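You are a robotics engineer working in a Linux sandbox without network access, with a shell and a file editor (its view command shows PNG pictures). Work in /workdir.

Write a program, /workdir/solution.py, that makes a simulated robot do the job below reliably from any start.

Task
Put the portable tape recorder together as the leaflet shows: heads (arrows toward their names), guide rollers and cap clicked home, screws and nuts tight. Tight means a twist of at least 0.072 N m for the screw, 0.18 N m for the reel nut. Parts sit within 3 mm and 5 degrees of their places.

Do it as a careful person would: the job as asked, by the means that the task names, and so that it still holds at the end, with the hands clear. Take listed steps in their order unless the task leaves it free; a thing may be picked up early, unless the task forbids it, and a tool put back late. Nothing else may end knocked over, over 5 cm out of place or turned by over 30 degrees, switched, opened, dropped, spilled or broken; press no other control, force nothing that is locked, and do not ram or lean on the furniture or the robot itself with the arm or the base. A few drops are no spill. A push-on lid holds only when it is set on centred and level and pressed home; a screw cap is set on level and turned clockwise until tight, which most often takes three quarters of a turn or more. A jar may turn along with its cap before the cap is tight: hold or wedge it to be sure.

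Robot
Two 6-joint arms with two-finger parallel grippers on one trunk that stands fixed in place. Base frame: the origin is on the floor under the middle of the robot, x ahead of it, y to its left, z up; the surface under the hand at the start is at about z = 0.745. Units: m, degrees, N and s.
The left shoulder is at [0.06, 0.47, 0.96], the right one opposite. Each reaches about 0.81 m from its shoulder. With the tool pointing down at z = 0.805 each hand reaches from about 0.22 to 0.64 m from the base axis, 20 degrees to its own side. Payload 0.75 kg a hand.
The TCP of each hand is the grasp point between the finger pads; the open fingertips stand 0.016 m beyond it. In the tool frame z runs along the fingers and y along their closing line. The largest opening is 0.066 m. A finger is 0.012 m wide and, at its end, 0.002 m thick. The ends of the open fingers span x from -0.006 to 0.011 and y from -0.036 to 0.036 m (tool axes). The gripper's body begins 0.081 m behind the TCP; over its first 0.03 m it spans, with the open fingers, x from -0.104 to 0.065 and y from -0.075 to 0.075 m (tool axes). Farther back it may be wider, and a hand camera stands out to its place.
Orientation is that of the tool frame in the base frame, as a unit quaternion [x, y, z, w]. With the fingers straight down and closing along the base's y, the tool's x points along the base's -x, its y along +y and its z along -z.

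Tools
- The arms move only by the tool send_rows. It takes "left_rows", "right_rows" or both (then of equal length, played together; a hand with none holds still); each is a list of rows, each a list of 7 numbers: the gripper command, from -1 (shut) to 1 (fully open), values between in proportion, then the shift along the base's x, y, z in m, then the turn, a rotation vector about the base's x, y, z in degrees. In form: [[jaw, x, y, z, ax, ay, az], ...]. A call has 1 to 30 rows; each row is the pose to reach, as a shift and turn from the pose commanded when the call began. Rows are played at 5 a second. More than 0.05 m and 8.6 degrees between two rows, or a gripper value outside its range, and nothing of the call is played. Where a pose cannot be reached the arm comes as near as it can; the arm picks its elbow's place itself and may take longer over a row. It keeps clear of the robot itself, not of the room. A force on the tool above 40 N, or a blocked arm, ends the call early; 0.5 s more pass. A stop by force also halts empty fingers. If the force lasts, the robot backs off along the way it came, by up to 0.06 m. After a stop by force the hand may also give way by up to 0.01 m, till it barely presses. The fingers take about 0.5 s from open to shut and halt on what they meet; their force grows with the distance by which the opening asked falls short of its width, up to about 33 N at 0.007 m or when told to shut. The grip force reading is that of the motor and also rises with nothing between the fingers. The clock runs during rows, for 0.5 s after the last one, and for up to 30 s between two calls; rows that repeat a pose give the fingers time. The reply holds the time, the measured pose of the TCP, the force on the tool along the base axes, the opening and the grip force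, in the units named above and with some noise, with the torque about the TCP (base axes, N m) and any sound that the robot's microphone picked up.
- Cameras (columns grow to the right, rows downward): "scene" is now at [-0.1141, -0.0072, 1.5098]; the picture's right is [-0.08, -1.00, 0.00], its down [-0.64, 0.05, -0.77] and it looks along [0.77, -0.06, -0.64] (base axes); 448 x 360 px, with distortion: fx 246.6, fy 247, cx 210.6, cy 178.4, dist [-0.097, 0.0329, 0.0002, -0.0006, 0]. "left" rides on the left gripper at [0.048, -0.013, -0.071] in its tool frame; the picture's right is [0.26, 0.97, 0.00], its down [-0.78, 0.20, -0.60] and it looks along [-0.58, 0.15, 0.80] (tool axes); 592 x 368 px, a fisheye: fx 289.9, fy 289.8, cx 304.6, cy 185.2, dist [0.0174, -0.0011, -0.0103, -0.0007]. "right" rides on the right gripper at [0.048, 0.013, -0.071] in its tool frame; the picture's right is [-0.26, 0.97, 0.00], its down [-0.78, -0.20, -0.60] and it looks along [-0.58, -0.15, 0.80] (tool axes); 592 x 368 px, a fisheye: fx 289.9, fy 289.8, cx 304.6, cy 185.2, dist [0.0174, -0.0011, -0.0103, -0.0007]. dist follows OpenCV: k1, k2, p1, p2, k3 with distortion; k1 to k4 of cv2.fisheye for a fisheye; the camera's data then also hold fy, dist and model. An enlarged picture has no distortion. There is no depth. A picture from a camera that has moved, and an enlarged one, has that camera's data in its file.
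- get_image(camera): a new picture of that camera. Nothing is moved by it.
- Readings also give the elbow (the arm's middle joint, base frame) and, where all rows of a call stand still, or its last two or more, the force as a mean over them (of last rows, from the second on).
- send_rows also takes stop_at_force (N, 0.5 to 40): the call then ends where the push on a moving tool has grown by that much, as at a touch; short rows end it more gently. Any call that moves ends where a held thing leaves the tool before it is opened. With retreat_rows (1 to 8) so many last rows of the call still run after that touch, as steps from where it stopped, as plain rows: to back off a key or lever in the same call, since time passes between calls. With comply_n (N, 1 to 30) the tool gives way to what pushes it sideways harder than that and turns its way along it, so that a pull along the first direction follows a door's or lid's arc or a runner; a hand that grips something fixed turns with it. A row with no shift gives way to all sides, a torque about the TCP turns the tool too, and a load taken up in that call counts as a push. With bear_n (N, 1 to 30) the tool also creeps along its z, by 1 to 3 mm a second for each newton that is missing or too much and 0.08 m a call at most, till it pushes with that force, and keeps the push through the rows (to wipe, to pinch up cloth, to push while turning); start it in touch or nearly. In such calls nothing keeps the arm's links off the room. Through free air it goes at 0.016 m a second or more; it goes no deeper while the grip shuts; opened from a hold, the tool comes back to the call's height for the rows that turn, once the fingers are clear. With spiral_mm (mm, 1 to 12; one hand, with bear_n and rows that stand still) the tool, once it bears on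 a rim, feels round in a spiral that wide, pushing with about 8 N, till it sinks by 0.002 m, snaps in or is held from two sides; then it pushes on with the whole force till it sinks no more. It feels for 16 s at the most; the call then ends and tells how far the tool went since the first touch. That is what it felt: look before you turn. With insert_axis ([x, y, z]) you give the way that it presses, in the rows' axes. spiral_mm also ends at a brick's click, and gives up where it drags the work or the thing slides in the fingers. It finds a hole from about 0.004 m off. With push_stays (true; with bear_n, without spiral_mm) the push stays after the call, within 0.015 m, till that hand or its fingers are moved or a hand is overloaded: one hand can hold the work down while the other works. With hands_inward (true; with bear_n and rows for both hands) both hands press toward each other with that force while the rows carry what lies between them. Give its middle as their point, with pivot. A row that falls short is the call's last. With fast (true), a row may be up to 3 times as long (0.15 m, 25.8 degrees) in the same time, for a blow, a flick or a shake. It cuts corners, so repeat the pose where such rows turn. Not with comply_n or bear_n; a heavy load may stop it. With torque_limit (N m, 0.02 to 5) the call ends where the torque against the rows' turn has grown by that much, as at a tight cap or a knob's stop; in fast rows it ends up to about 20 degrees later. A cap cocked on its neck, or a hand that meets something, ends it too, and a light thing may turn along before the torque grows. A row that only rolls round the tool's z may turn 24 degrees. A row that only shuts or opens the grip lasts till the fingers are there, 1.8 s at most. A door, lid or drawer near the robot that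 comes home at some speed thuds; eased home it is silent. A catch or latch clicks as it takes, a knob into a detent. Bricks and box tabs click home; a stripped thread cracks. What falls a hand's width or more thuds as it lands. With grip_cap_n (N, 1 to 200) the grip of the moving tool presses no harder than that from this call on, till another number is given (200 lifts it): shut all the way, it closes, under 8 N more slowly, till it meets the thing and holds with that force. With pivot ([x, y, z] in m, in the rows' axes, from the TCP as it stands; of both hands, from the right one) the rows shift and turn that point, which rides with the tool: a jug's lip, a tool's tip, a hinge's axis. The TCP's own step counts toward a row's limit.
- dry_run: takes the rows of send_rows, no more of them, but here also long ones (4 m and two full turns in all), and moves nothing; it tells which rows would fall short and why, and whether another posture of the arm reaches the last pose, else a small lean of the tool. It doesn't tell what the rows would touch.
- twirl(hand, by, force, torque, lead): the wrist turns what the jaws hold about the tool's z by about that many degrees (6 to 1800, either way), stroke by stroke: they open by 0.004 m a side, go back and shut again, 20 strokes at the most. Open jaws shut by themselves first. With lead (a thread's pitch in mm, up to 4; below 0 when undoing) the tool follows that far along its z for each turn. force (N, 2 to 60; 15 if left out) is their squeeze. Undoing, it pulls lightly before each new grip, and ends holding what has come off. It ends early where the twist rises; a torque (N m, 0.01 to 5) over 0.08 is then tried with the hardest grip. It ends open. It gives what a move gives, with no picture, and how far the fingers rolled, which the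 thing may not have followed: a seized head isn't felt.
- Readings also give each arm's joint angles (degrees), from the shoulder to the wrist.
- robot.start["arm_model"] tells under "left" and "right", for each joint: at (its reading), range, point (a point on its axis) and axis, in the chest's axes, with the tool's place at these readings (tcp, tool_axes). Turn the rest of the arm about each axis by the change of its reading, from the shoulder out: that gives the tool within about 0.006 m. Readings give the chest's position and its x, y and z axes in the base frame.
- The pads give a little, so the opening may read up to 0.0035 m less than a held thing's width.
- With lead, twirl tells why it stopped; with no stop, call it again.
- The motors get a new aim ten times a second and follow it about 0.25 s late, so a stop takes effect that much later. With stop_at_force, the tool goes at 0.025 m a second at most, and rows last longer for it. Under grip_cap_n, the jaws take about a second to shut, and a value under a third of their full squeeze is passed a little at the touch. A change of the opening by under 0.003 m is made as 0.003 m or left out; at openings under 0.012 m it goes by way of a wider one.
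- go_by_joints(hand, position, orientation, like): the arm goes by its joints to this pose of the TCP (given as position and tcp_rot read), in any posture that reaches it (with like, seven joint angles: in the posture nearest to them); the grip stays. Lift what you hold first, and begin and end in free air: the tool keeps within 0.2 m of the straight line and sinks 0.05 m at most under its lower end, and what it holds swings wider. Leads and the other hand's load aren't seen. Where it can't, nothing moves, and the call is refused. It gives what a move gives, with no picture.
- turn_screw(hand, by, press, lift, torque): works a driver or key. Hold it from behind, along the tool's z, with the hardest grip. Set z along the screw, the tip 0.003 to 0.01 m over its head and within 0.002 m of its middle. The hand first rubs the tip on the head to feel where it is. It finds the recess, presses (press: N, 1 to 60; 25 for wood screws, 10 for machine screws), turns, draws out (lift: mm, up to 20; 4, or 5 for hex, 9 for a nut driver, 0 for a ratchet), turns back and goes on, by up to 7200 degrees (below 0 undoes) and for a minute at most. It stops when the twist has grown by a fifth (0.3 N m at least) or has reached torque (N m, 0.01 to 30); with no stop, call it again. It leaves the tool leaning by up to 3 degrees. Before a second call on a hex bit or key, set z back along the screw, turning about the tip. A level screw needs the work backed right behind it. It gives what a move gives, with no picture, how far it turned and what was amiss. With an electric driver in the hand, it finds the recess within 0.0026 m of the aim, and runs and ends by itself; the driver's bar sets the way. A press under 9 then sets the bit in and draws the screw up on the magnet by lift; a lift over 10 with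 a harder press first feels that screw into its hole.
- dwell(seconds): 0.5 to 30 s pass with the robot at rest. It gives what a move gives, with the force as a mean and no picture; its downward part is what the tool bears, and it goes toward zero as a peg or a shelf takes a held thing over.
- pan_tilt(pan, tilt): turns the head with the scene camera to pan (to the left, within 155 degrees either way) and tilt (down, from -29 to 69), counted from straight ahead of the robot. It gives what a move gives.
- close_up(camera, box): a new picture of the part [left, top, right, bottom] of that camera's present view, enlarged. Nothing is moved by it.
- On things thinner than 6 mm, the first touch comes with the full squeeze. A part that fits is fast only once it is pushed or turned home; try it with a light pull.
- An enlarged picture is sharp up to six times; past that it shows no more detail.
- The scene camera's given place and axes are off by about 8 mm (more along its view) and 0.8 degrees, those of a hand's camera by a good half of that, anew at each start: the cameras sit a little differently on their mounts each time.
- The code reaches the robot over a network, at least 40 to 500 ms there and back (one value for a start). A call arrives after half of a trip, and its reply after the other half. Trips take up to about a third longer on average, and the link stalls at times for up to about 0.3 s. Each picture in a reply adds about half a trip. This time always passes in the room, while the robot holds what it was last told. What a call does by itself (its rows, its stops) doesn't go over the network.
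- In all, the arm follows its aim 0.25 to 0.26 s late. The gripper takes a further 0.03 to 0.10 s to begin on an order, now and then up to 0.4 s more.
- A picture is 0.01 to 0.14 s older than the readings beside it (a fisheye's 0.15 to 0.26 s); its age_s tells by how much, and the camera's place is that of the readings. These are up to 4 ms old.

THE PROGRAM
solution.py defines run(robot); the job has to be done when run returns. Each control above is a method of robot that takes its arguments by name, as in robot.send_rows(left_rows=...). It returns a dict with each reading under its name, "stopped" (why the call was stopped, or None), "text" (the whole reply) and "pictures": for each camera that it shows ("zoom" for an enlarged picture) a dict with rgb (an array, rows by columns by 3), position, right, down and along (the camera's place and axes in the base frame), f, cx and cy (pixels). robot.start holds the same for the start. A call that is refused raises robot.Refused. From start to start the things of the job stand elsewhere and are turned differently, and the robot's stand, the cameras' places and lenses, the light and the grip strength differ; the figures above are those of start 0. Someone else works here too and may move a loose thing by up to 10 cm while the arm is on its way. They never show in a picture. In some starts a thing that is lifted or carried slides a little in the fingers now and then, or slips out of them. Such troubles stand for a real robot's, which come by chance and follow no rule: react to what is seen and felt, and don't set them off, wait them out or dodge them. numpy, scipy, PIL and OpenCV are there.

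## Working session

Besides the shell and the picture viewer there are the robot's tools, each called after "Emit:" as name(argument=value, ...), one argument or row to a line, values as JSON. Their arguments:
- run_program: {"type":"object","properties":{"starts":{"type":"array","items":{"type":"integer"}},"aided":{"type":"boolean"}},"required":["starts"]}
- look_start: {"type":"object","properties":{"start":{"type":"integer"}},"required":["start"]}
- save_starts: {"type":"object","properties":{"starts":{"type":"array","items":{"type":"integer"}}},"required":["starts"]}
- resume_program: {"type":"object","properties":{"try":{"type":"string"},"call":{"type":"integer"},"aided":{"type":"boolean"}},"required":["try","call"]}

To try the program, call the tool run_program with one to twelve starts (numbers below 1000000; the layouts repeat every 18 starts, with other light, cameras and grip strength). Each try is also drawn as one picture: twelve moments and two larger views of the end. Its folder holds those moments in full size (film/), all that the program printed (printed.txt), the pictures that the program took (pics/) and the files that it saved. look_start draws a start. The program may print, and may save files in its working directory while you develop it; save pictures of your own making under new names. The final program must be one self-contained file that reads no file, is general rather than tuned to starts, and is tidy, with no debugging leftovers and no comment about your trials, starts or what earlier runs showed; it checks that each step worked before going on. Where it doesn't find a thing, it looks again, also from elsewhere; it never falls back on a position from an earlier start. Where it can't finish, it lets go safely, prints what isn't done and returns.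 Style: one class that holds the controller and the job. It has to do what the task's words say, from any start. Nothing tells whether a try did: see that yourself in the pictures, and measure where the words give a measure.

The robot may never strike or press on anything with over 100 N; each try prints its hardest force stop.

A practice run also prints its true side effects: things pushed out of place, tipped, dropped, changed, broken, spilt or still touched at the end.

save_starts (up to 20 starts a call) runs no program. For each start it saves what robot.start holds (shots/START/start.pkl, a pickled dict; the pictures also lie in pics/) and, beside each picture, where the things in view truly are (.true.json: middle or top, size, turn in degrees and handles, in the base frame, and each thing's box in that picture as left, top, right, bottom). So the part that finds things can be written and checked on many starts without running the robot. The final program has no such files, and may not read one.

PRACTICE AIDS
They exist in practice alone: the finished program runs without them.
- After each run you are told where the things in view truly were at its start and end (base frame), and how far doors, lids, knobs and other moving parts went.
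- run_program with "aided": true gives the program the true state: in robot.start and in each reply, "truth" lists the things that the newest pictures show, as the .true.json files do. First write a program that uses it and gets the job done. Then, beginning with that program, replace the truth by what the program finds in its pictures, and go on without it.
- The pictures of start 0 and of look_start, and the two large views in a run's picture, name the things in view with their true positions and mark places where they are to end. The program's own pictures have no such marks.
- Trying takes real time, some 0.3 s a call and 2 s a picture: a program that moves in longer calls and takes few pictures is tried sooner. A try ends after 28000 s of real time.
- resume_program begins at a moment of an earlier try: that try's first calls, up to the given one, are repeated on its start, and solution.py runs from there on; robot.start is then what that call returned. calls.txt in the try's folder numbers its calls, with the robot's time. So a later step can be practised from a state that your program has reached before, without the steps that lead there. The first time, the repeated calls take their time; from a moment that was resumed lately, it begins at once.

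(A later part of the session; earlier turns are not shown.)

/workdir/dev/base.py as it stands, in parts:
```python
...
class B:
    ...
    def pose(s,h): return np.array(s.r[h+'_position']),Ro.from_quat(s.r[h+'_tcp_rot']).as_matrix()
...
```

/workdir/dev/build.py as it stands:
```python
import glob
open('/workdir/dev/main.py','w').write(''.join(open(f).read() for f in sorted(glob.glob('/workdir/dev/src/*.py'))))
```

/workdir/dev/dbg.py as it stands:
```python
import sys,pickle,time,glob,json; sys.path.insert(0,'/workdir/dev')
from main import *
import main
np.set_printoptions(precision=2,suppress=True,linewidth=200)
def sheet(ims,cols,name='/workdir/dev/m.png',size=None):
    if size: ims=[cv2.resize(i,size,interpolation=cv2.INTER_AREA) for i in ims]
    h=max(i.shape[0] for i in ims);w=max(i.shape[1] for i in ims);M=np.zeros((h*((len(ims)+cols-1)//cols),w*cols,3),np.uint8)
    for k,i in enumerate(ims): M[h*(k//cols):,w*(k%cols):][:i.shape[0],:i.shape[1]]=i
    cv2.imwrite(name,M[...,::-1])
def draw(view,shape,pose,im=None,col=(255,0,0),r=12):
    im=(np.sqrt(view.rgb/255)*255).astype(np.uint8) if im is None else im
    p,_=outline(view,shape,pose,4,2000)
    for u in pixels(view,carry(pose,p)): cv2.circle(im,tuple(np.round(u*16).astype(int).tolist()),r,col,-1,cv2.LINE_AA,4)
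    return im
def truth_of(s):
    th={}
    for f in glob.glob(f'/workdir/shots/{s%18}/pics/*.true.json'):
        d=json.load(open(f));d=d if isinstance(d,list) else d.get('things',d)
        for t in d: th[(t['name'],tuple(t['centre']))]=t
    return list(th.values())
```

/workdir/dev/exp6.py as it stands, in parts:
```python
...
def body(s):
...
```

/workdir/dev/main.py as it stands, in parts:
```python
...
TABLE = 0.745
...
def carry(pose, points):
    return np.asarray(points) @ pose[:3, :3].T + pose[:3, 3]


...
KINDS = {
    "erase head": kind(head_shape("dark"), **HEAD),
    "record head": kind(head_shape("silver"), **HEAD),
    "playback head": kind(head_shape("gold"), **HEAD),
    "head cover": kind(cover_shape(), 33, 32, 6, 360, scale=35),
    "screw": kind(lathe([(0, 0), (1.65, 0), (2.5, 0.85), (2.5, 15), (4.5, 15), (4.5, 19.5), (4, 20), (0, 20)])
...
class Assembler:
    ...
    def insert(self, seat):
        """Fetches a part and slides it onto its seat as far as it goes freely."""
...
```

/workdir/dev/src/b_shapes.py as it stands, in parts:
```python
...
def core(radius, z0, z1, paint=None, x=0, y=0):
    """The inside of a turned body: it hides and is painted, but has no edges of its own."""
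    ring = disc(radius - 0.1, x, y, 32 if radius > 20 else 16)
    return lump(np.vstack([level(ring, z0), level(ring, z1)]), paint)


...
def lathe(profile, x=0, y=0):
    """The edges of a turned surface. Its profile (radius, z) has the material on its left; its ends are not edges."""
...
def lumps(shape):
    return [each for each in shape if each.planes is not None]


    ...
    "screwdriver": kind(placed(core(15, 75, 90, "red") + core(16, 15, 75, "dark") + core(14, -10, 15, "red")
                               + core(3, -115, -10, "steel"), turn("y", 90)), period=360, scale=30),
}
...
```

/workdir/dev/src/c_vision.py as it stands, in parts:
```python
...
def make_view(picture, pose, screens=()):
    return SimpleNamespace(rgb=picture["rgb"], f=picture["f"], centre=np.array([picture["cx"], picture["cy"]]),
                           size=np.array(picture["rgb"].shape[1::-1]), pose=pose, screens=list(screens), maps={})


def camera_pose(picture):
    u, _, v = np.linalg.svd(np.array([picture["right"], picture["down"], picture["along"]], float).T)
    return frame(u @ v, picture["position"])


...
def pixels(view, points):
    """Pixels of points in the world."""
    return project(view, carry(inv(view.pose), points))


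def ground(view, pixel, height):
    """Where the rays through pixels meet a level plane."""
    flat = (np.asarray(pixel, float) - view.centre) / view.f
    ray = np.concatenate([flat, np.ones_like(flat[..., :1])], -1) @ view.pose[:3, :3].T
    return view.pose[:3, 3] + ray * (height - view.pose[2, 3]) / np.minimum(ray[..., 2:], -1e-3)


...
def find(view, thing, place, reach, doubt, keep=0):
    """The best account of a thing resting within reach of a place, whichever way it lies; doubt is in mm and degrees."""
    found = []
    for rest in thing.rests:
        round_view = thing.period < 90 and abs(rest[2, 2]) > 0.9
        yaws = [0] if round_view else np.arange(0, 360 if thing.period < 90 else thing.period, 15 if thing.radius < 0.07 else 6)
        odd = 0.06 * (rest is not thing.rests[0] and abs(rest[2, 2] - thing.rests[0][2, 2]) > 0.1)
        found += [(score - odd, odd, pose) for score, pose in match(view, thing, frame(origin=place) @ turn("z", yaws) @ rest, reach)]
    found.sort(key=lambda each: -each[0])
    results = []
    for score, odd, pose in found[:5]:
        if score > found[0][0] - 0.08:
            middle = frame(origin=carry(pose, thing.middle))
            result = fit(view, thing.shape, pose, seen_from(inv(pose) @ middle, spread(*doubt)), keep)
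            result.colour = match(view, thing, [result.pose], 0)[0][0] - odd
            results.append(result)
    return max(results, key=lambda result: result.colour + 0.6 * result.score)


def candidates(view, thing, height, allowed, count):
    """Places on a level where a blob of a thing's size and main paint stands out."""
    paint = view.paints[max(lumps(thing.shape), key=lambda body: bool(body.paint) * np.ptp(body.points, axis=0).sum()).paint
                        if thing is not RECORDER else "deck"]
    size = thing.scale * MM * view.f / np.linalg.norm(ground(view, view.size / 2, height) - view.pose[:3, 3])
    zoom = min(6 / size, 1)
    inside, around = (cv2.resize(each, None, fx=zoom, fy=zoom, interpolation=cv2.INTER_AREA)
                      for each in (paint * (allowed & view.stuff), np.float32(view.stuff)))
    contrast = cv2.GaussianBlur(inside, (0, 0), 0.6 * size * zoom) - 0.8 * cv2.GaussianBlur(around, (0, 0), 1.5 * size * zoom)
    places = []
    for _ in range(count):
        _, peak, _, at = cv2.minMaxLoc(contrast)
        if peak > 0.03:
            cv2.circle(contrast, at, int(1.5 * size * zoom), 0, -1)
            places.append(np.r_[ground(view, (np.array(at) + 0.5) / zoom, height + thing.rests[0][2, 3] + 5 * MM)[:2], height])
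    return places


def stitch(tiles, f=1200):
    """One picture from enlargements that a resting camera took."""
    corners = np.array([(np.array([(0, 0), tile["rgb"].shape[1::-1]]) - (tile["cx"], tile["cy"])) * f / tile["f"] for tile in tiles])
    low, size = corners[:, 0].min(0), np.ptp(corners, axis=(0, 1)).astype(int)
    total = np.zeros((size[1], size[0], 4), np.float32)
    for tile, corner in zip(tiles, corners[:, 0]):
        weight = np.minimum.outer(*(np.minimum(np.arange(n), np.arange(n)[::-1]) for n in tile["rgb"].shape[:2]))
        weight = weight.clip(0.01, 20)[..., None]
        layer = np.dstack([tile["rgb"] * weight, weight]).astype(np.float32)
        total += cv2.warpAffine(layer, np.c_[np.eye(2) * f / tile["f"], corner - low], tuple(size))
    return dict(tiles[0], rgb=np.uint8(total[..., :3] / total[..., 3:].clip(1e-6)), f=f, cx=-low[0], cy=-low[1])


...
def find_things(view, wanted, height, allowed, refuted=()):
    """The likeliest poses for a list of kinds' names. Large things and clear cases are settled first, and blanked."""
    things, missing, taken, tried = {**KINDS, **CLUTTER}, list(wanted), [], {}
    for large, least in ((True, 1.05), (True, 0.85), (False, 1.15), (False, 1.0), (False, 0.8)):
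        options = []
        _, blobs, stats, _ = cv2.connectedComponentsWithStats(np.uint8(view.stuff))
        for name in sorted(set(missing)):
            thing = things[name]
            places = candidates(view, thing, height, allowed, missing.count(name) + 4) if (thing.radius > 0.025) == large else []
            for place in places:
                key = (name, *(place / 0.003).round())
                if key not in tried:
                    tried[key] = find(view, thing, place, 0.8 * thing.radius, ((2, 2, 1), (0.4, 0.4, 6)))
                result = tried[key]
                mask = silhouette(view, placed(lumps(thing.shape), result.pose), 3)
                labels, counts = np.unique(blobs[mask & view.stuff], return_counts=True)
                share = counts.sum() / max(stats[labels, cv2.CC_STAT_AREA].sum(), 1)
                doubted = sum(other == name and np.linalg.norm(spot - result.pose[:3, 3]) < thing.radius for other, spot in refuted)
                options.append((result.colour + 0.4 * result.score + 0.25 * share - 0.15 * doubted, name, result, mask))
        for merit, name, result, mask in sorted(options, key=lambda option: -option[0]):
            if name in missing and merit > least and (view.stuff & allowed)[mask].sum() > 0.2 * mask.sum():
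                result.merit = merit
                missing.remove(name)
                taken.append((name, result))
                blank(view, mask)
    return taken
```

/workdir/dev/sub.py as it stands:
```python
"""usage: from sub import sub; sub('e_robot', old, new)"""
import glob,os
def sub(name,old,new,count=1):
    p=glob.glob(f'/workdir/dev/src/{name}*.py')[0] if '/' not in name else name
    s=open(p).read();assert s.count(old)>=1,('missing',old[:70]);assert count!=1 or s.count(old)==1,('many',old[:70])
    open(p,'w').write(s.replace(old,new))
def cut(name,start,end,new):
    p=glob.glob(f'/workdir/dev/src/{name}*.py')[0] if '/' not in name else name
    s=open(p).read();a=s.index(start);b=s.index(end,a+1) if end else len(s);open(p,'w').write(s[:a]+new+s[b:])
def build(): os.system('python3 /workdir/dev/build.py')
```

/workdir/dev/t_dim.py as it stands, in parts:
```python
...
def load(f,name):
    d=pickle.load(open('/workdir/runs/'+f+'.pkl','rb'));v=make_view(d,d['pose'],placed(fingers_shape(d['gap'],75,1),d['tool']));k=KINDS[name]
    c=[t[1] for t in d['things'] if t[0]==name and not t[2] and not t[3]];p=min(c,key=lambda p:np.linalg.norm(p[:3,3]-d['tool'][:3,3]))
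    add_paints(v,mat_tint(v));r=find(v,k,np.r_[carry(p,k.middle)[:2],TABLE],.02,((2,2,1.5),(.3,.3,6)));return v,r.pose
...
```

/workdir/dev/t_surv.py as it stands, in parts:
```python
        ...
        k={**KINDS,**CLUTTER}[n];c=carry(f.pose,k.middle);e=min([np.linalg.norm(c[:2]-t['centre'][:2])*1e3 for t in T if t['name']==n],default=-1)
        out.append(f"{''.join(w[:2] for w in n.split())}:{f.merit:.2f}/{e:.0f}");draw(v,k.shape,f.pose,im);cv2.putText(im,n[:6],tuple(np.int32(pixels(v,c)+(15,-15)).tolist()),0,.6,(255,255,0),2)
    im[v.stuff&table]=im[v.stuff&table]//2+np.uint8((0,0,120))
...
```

View /tmp/m.png

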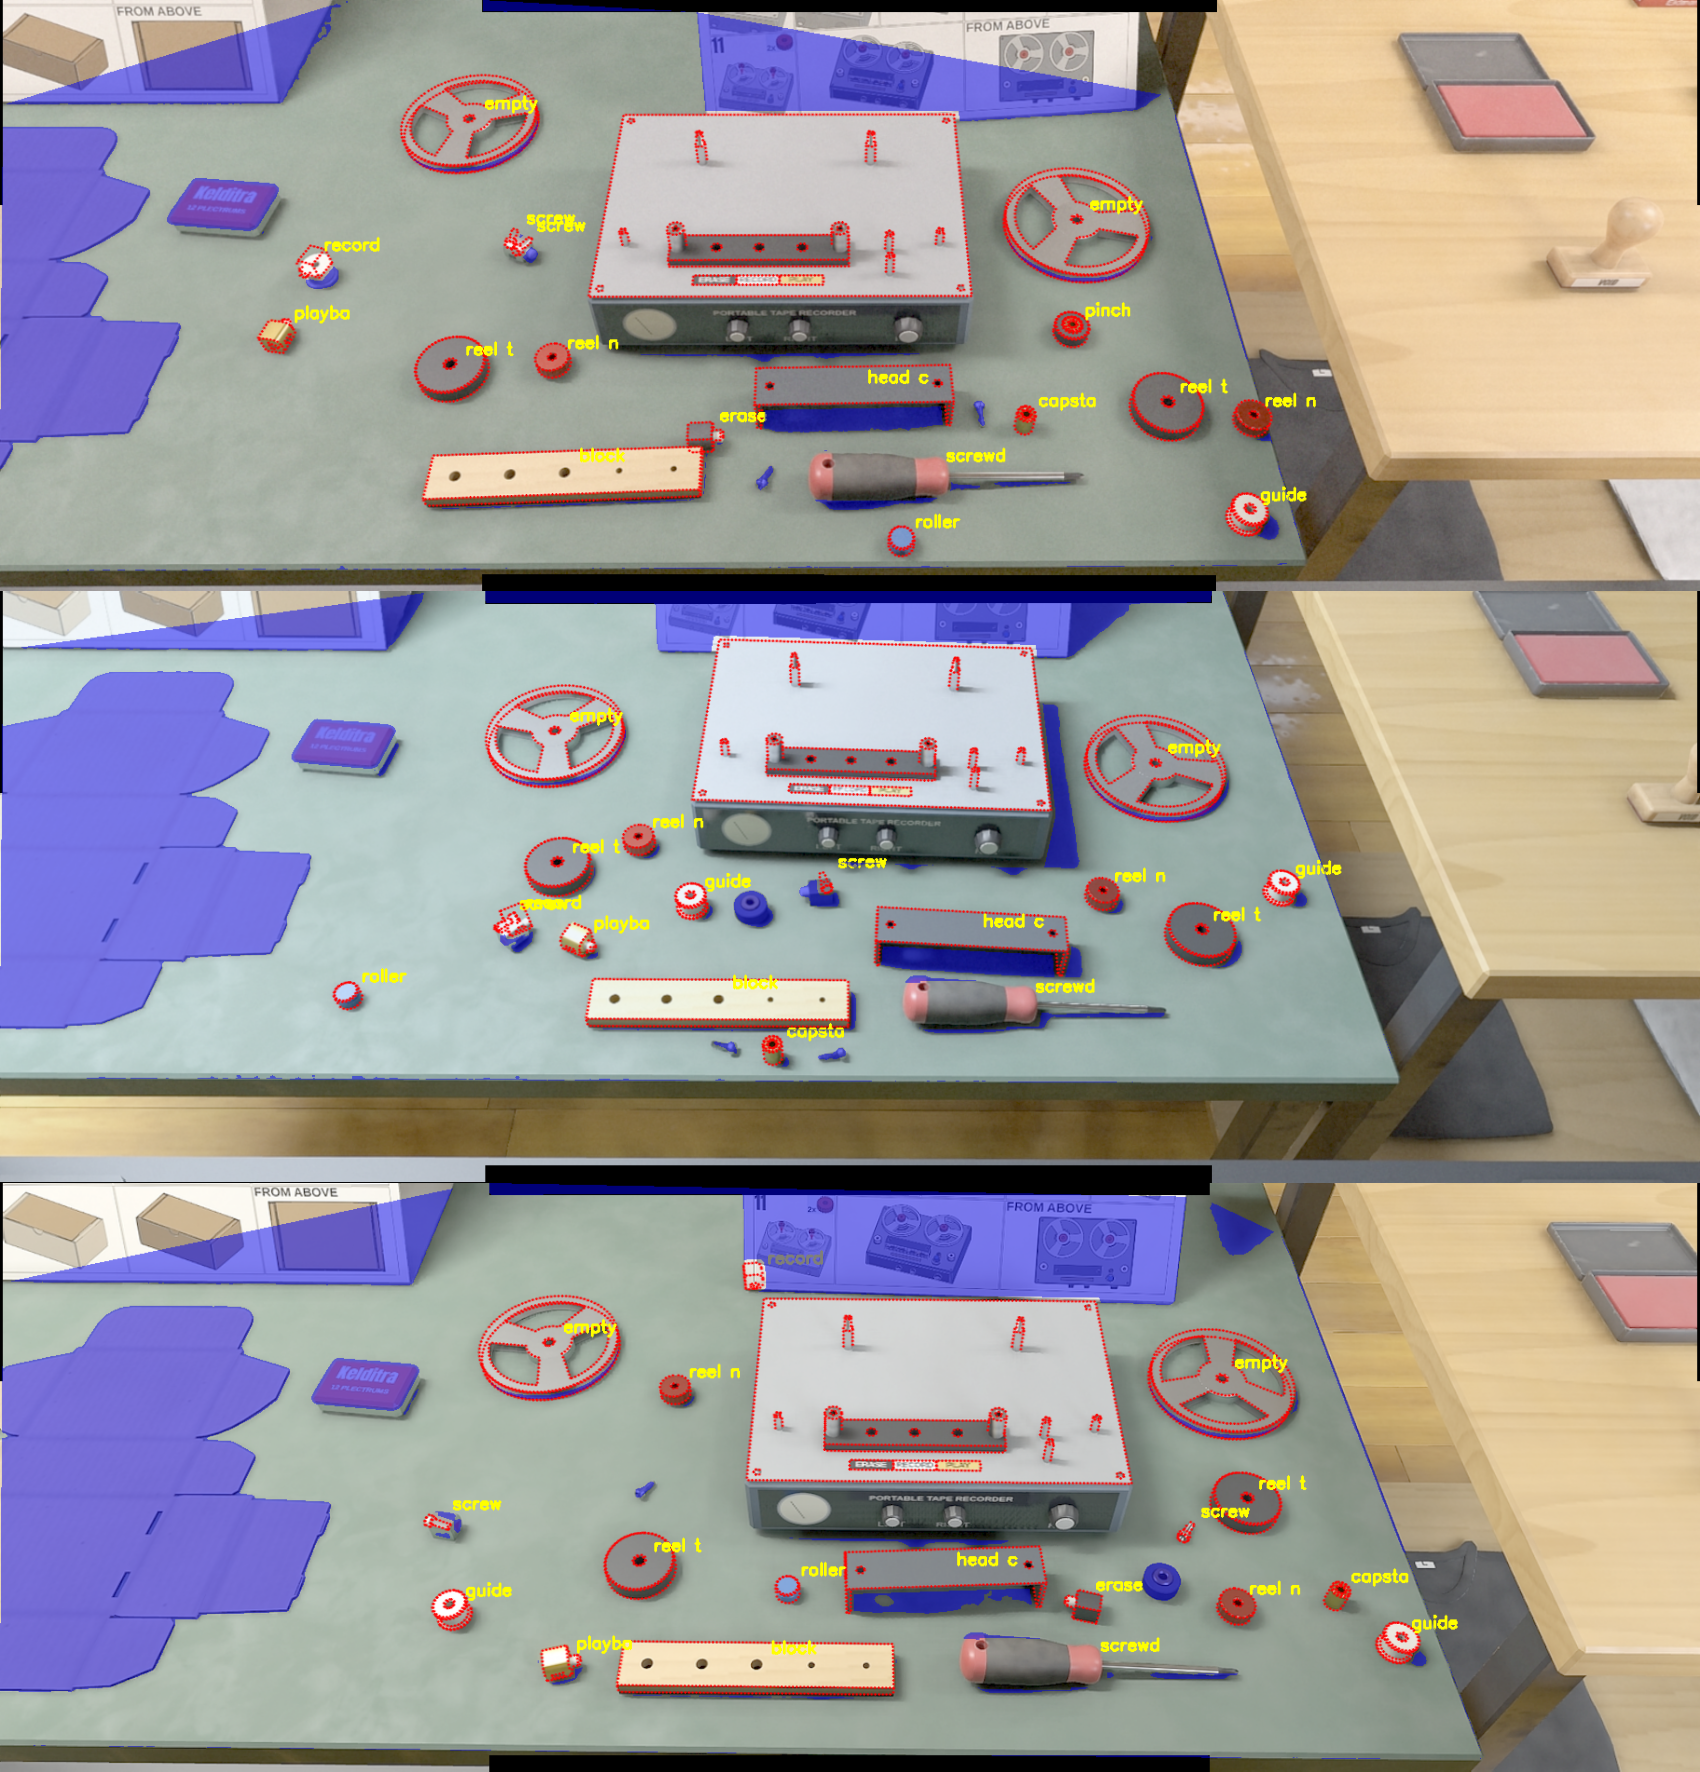

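```bash
cd /workdir; cat > /tmp/e.py <<'E'
import sys;sys.path.insert(0,'/workdir/dev')
from sub import *
cut('c_vision','def candidates','def stitch','''def candidates(view, thing, height, allowed, count):
    """Places on a level where a thing's main paint shows: so many that stand out, and each lone blob of a fit size."""
    paint = view.paints[max(lumps(thing.shape), key=lambda body: bool(body.paint) * np.ptp(body.points, axis=0).sum()).paint
                        if thing is not RECORDER else "deck"] * (allowed & view.stuff)
    size = thing.scale * MM * view.f / np.linalg.norm(ground(view, view.size / 2, height) - view.pose[:3, 3])
    zoom = min(6 / size, 1)
    inside, around = (cv2.resize(each, None, fx=zoom, fy=zoom, interpolation=cv2.INTER_AREA) for each in (paint, np.float32(view.stuff)))
    contrast = cv2.GaussianBlur(inside, (0, 0), 0.6 * size * zoom) - 0.8 * cv2.GaussianBlur(around, (0, 0), 1.5 * size * zoom)
    _, blobs, stats, middles = cv2.connectedComponentsWithStats(np.uint8(view.stuff))
    areas, painted = stats[:, cv2.CC_STAT_AREA], np.bincount(blobs.ravel(), paint.ravel())
    spots = list(middles[(areas > 0.5 * size ** 2) & (areas < 8 * size ** 2) & (painted > 0.2 * areas) & (thing.radius < 0.025)])
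    for _ in range(count):
        _, peak, _, at = cv2.minMaxLoc(contrast)
        cv2.circle(contrast, at, int(1.5 * size * zoom), 0, -1)
        if peak > 0.03 and all(np.linalg.norm(spot - np.array(at) / zoom) > 0.6 * size for spot in spots):
            spots.append((np.array(at) + 0.5) / zoom)
    return [np.r_[ground(view, spot, height + thing.rests[0][2, 3] + 5 * MM)[:2], height] for spot in spots]


''')
sub('c_vision','((True, 1.05), (True, 0.85), (False, 1.15), (False, 1.0), (False, 0.8))','((True, 1.15), (True, 0.85), (False, 1.2), (False, 1.05), (False, 0.85))')
sub('c_vision','''missing.count(name) + 4) if (thing.radius > 0.025) == large else []
            for place in places:''','''missing.count(name) + 3 * (large or least < 1))
            for place in places if (thing.radius > 0.025) == large else []:''')
sub('c_vision','0.25 * share','0.3 * share')
sub('c_vision','''        if score > found[0][0] - 0.08:''','''        if score > max(found[0][0] - 0.08, 0.5) or not results:''')
sub('b_shapes','''+ core(3, -115, -10, "steel"), turn''','''+ core(3, -115, -10, "steel") + lathe([(3, -115), (3, -10), (12, -10), (16, 50), (15, 85), (0, 90)]),
                               turn''')
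build()
E
python3 /tmp/e.py; sed -i "s/''.join(w\[:2\] for w in n.split())/n[:2]+n[-3:]/" dev/t_surv.py
export OMP_NUM_THREADS=1; (python3 dev/t_surv.py 0 1 2 3 4 > /tmp/a.txt 2>&1 &) ; python3 dev/t_surv.py 5 6 7 8 9 > /tmp/b.txt 2>&1; sleep 30; cat /tmp/a.txt /tmp/b.txt | grep -v " rec "
```

```text
   19 block:1.57/-1 reble:1.50/2 reble:1.47/2 emeel:1.41/3 emeel:1.40/2 hever:1.21/1 scver:1.20/-1 piler:1.44/2 plead:1.40/2 rocap:1.40/2 renut:1.39/-1 renut:1.37/-1 guler:1.36/3 screw:1.32/3 eread:1.31/3 caeve:1.29/4 guler:1.29/1 screw:1.26/1 reead:1.25/3 62.4 294
   18 block:1.56/-1 reble:1.48/1 emeel:1.43/2 reble:1.42/4 hever:1.32/3 scver:1.28/-1 renut:1.44/-1 renut:1.42/-1 rocap:1.40/2 piler:1.37/3 plead:1.34/3 caeve:1.33/2 screw:1.31/2 guler:1.29/3 guler:1.25/0 reead:1.24/2 screw:1.23/3 eread:1.19/2 62.2 294
   19 block:1.47/-1 reble:1.44/1 reble:1.44/0 emeel:1.40/1 emeel:1.39/1 scver:1.20/-1 hever:1.10/1 plead:1.39/1 rocap:1.39/0 renut:1.39/0 renut:1.37/697 piler:1.34/1 screw:1.31/2 guler:1.29/0 screw:1.26/1 guler:1.25/0 eread:1.24/0 caeve:1.23/-1 reead:1.17/2 68.0 296
   17 block:1.47/-1 reble:1.46/3 emeel:1.43/3 reble:1.31/2 hever:1.20/1 renut:1.43/-1 piler:1.42/1 renut:1.41/-1 rocap:1.38/3 eread:1.38/3 caeve:1.31/1 screw:1.30/2 reead:1.27/2 guler:1.26/1 guler:1.24/3 screw:1.24/3 plead:0.92/2 70.5 296
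   17 reble:1.50/2 block:1.48/-1 reble:1.46/1 emeel:1.41/1 emeel:1.40/0 rocap:1.43/1 piler:1.43/1 renut:1.42/2 renut:1.38/622 plead:1.37/1 guler:1.33/1 screw:1.31/664 eread:1.30/1 screw:1.28/1 caeve:1.25/0 guler:1.19/3 reead:1.12/1 70.0 296
   19 block:1.46/-1 reble:1.46/1 emeel:1.41/0 emeel:1.39/1 reble:1.39/2 hever:1.11/1 scver:0.96/-1 piler:1.43/0 renut:1.40/-1 rocap:1.37/1 caeve:1.32/1 plead:1.30/2 screw:1.24/1 guler:1.23/2 screw:1.23/2 eread:1.15/1 reead:1.14/4 renut:0.95/-1 guler:0.87/17 77.9 296
   19 reble:1.47/1 emeel:1.42/0 reble:1.38/1 block:1.38/-1 emeel:1.38/1 hever:1.20/1 scver:1.19/-1 renut:1.36/-1 piler:1.34/0 renut:1.33/-1 eread:1.29/1 caeve:1.28/1 guler:1.25/1 screw:1.20/0 screw:1.19/1 rocap:1.16/1 guler:1.15/1 plead:1.08/1 reead:0.95/10 75.1 296
   19 reble:1.54/0 block:1.52/-1 reble:1.45/1 emeel:1.44/1 scver:1.26/-1 hever:1.24/1 emeel:1.39/1 piler:1.44/1 renut:1.42/-1 rocap:1.41/1 renut:1.37/-1 screw:1.37/1 eread:1.36/1 guler:1.32/1 caeve:1.32/1 screw:1.25/1 reead:1.24/1 guler:1.23/0 plead:1.05/0 79.4 296
   19 reble:1.51/1 block:1.48/-1 emeel:1.44/2 emeel:1.44/2 reble:1.40/2 hever:1.34/1 scver:1.25/-1 renut:1.42/-1 rocap:1.39/2 plead:1.38/1 piler:1.37/2 renut:1.35/-1 caeve:1.35/1 reead:1.29/2 guler:1.24/1 guler:1.23/2 screw:1.22/0 eread:1.19/2 screw:0.89/150 68.6 296
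   19 reble:1.50/3 block:1.50/-1 reble:1.43/2 emeel:1.43/3 hever:1.29/3 scver:1.25/-1 emeel:1.42/2 piler:1.42/3 rocap:1.40/2 renut:1.38/-1 plead:1.37/2 renut:1.37/-1 caeve:1.35/2 guler:1.32/2 eread:1.27/3 screw:1.24/3 guler:1.21/4 reead:1.20/7 screw:1.18/3 72.6 302
```

```bash
cd /workdir; python3 - <<'E'
import cv2,numpy as np
ims=[cv2.imread(f'/tmp/s{s}.png') for s in (1,3,4,5,8)]
ims=[i[int(.1*i.shape[0]):,int(.13*i.shape[1]):int(.83*i.shape[1])] for i in ims]
ims=[cv2.resize(i,(1100,int(i.shape[0]*1100/i.shape[1])),interpolation=cv2.INTER_AREA) for i in ims]
from itertools import zip_longest
h=max(i.shape[0] for i in ims);ims=[np.pad(i,((0,h-i.shape[0]),(0,0),(0,0))) for i in ims]+[np.zeros((h,1100,3),np.uint8)]
cv2.imwrite('/tmp/m.png',np.vstack([np.hstack(ims[k:k+2]) for k in (0,2,4)]))
E
```

```text
(no output)
```

View /tmp/m.png

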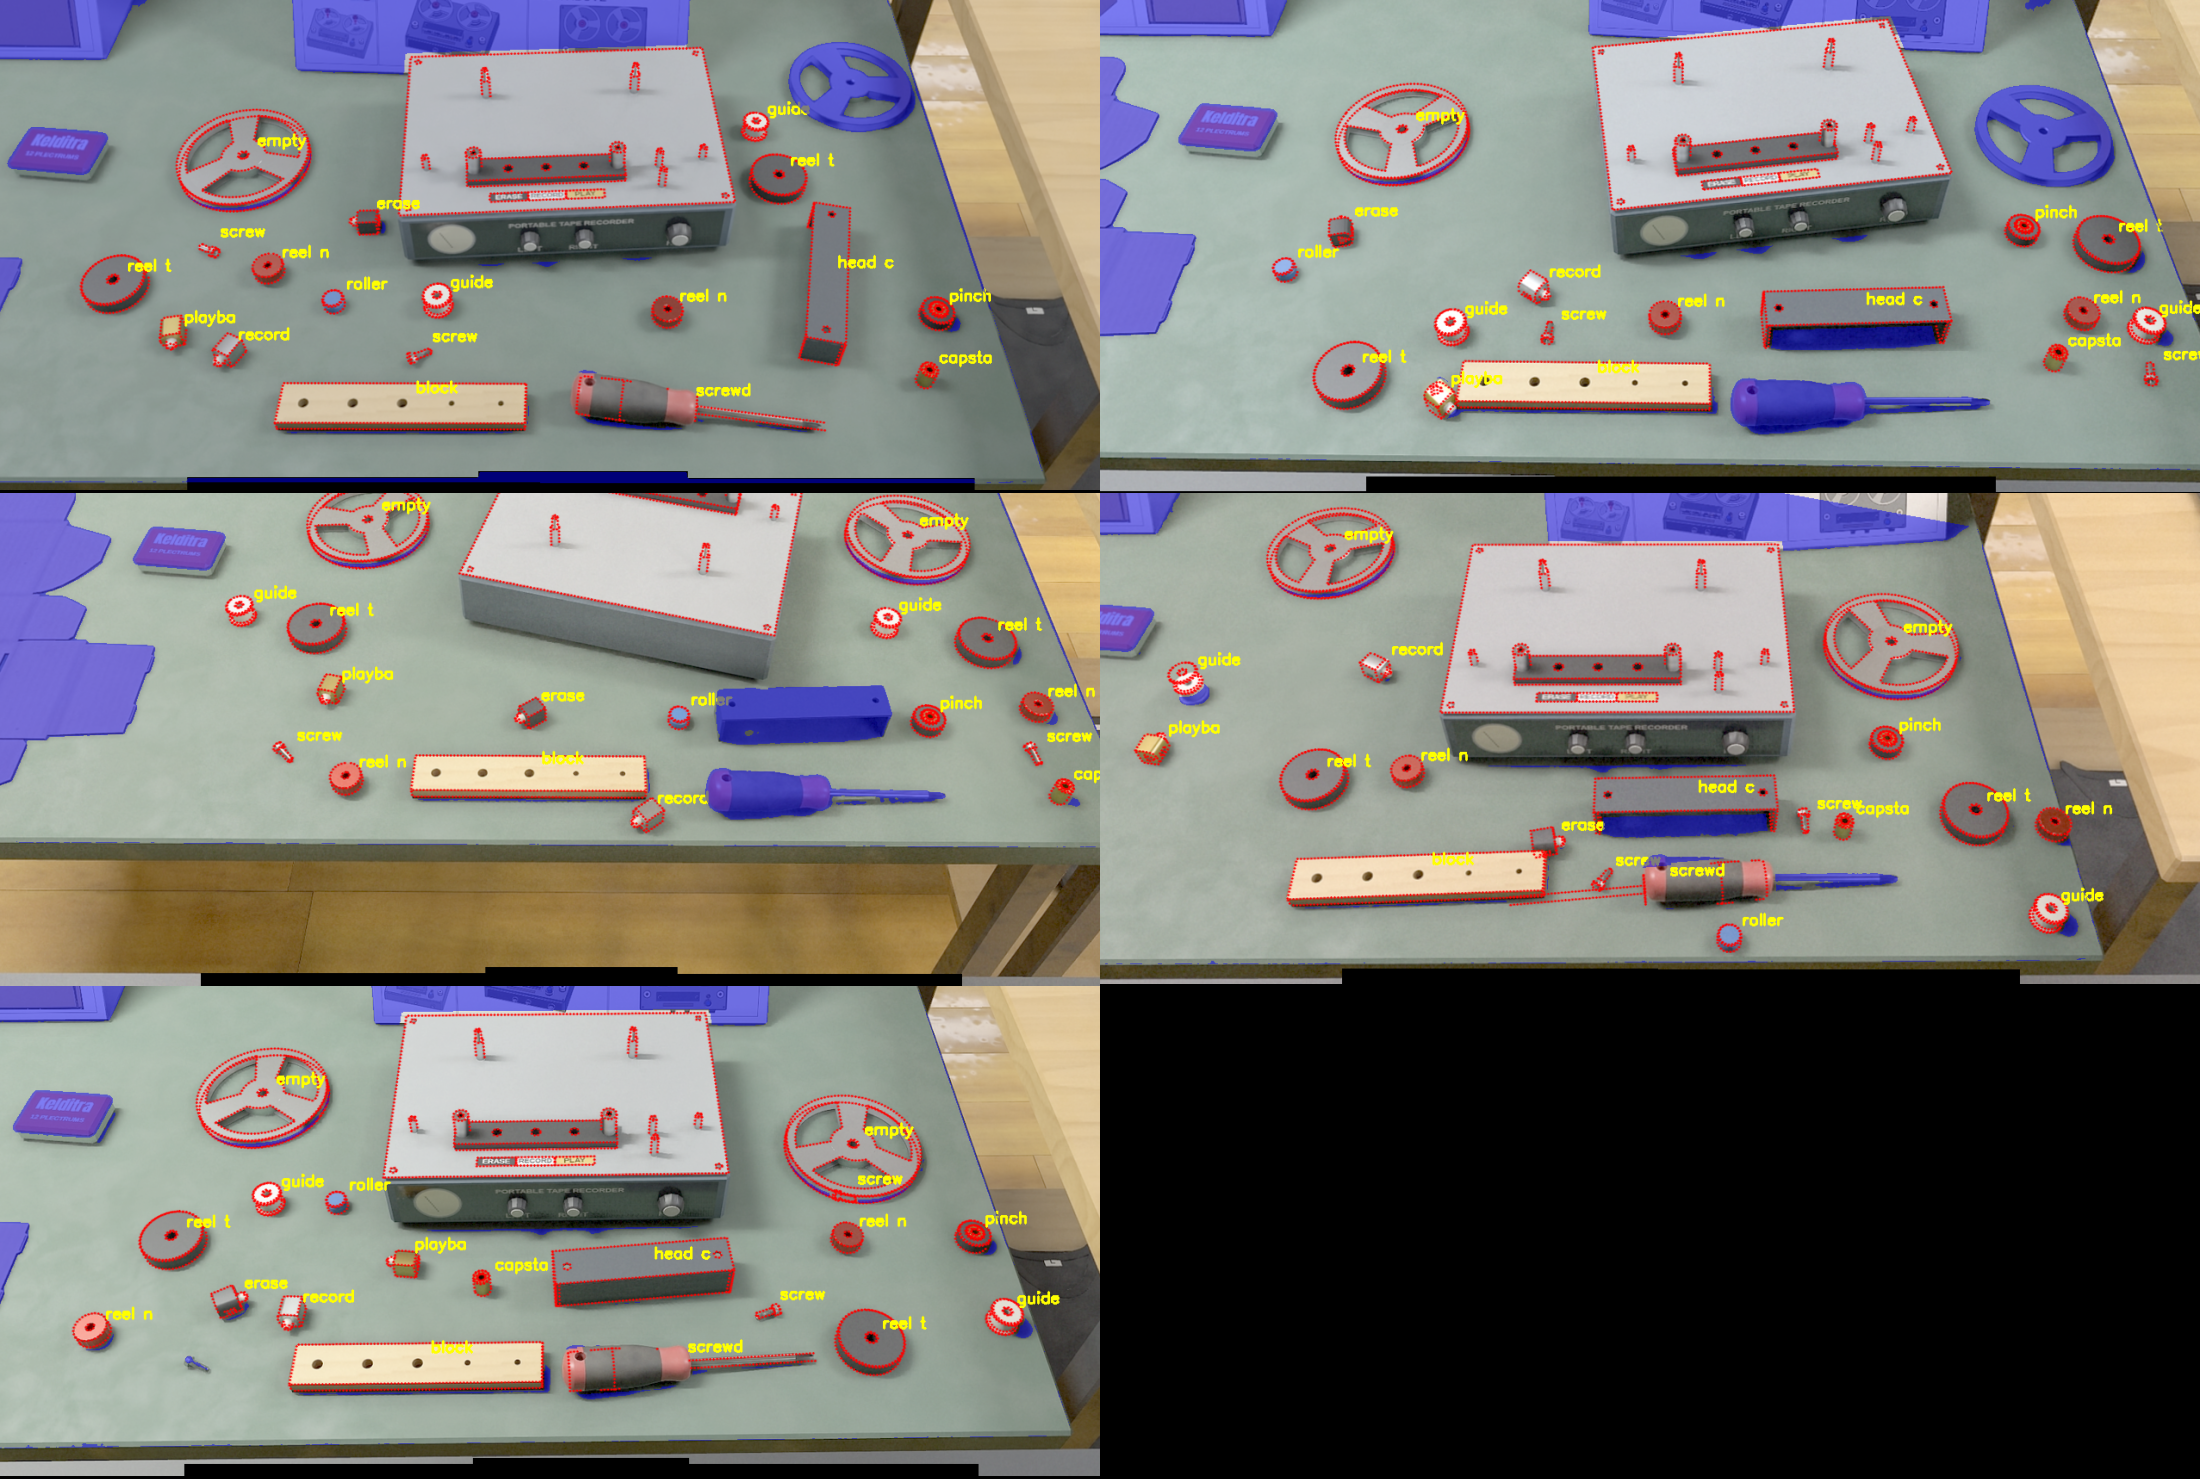

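```bash
cd /workdir; cat > /tmp/z.py <<'E'
import sys;sys.path.insert(0,'/workdir/dev')
from dbg import *
ims=[]
for s,names in ((5,['guide roller','erase head']),(3,['playback head']),(4,['record head']),(6,['record head']),(2,['erase head'])):
    L=pickle.load(open(f'runs/009_start{s}/log.pkl','rb'));pic=stitch([l['pic'] for l in L if l['tag']=='tile']);v=make_view(pic,camera_pose(pic))
    for t in truth_of(s):
        if t['name'] in names:
            print(s,t['name'],t['centre'],t.get('tilt'),t['size']);u=pixels(v,np.array(t['centre'])).astype(int)
            ims.append(cv2.resize(v.rgb[u[1]-45:u[1]+45,u[0]-45:u[0]+45],(360,360),interpolation=cv2.INTER_CUBIC))
sheet(ims,4,'/tmp/m.png')
for s in range(18): print(s,[(t['name'],t['centre'][2],t.get('tilt')) for t in truth_of(s) if t['name'] in KINDS and (abs(t['centre'][2]-TABLE-carry(KINDS[t['name']].rests[0],KINDS[t['name']].middle)[2])>.0016 or (t.get('tilt') or 0) not in (0,1,80,81,82,89,90,91))])
E
python3 /tmp/z.py
```

```text
5 erase head [0.328, 0.106, 0.754] 90 [0.018, 0.018, 0.026]
5 guide roller [0.493, 0.45, 0.754] 0 [0.025, 0.025, 0.018]
5 guide roller [0.263, -0.291, 0.754] 0 [0.025, 0.025, 0.018]
3 playback head [0.274, 0.196, 0.754] 90 [0.018, 0.018, 0.026]
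4 record head [0.351, -0.063, 0.754] 90 [0.018, 0.018, 0.026]
6 record head [0.407, 0.255, 0.754] 90 [0.018, 0.018, 0.026]
2 erase head [0.279, -0.03, 0.754] 90 [0.018, 0.018, 0.026]
0 []
1 []
2 []
3 []
4 []
5 []
6 []
7 []
8 []
9 []
10 []
11 []
12 []
13 []
14 [('erase head', 0.759, 117)]
15 [('playback head', 0.758, 115)]
16 []
17 []
```

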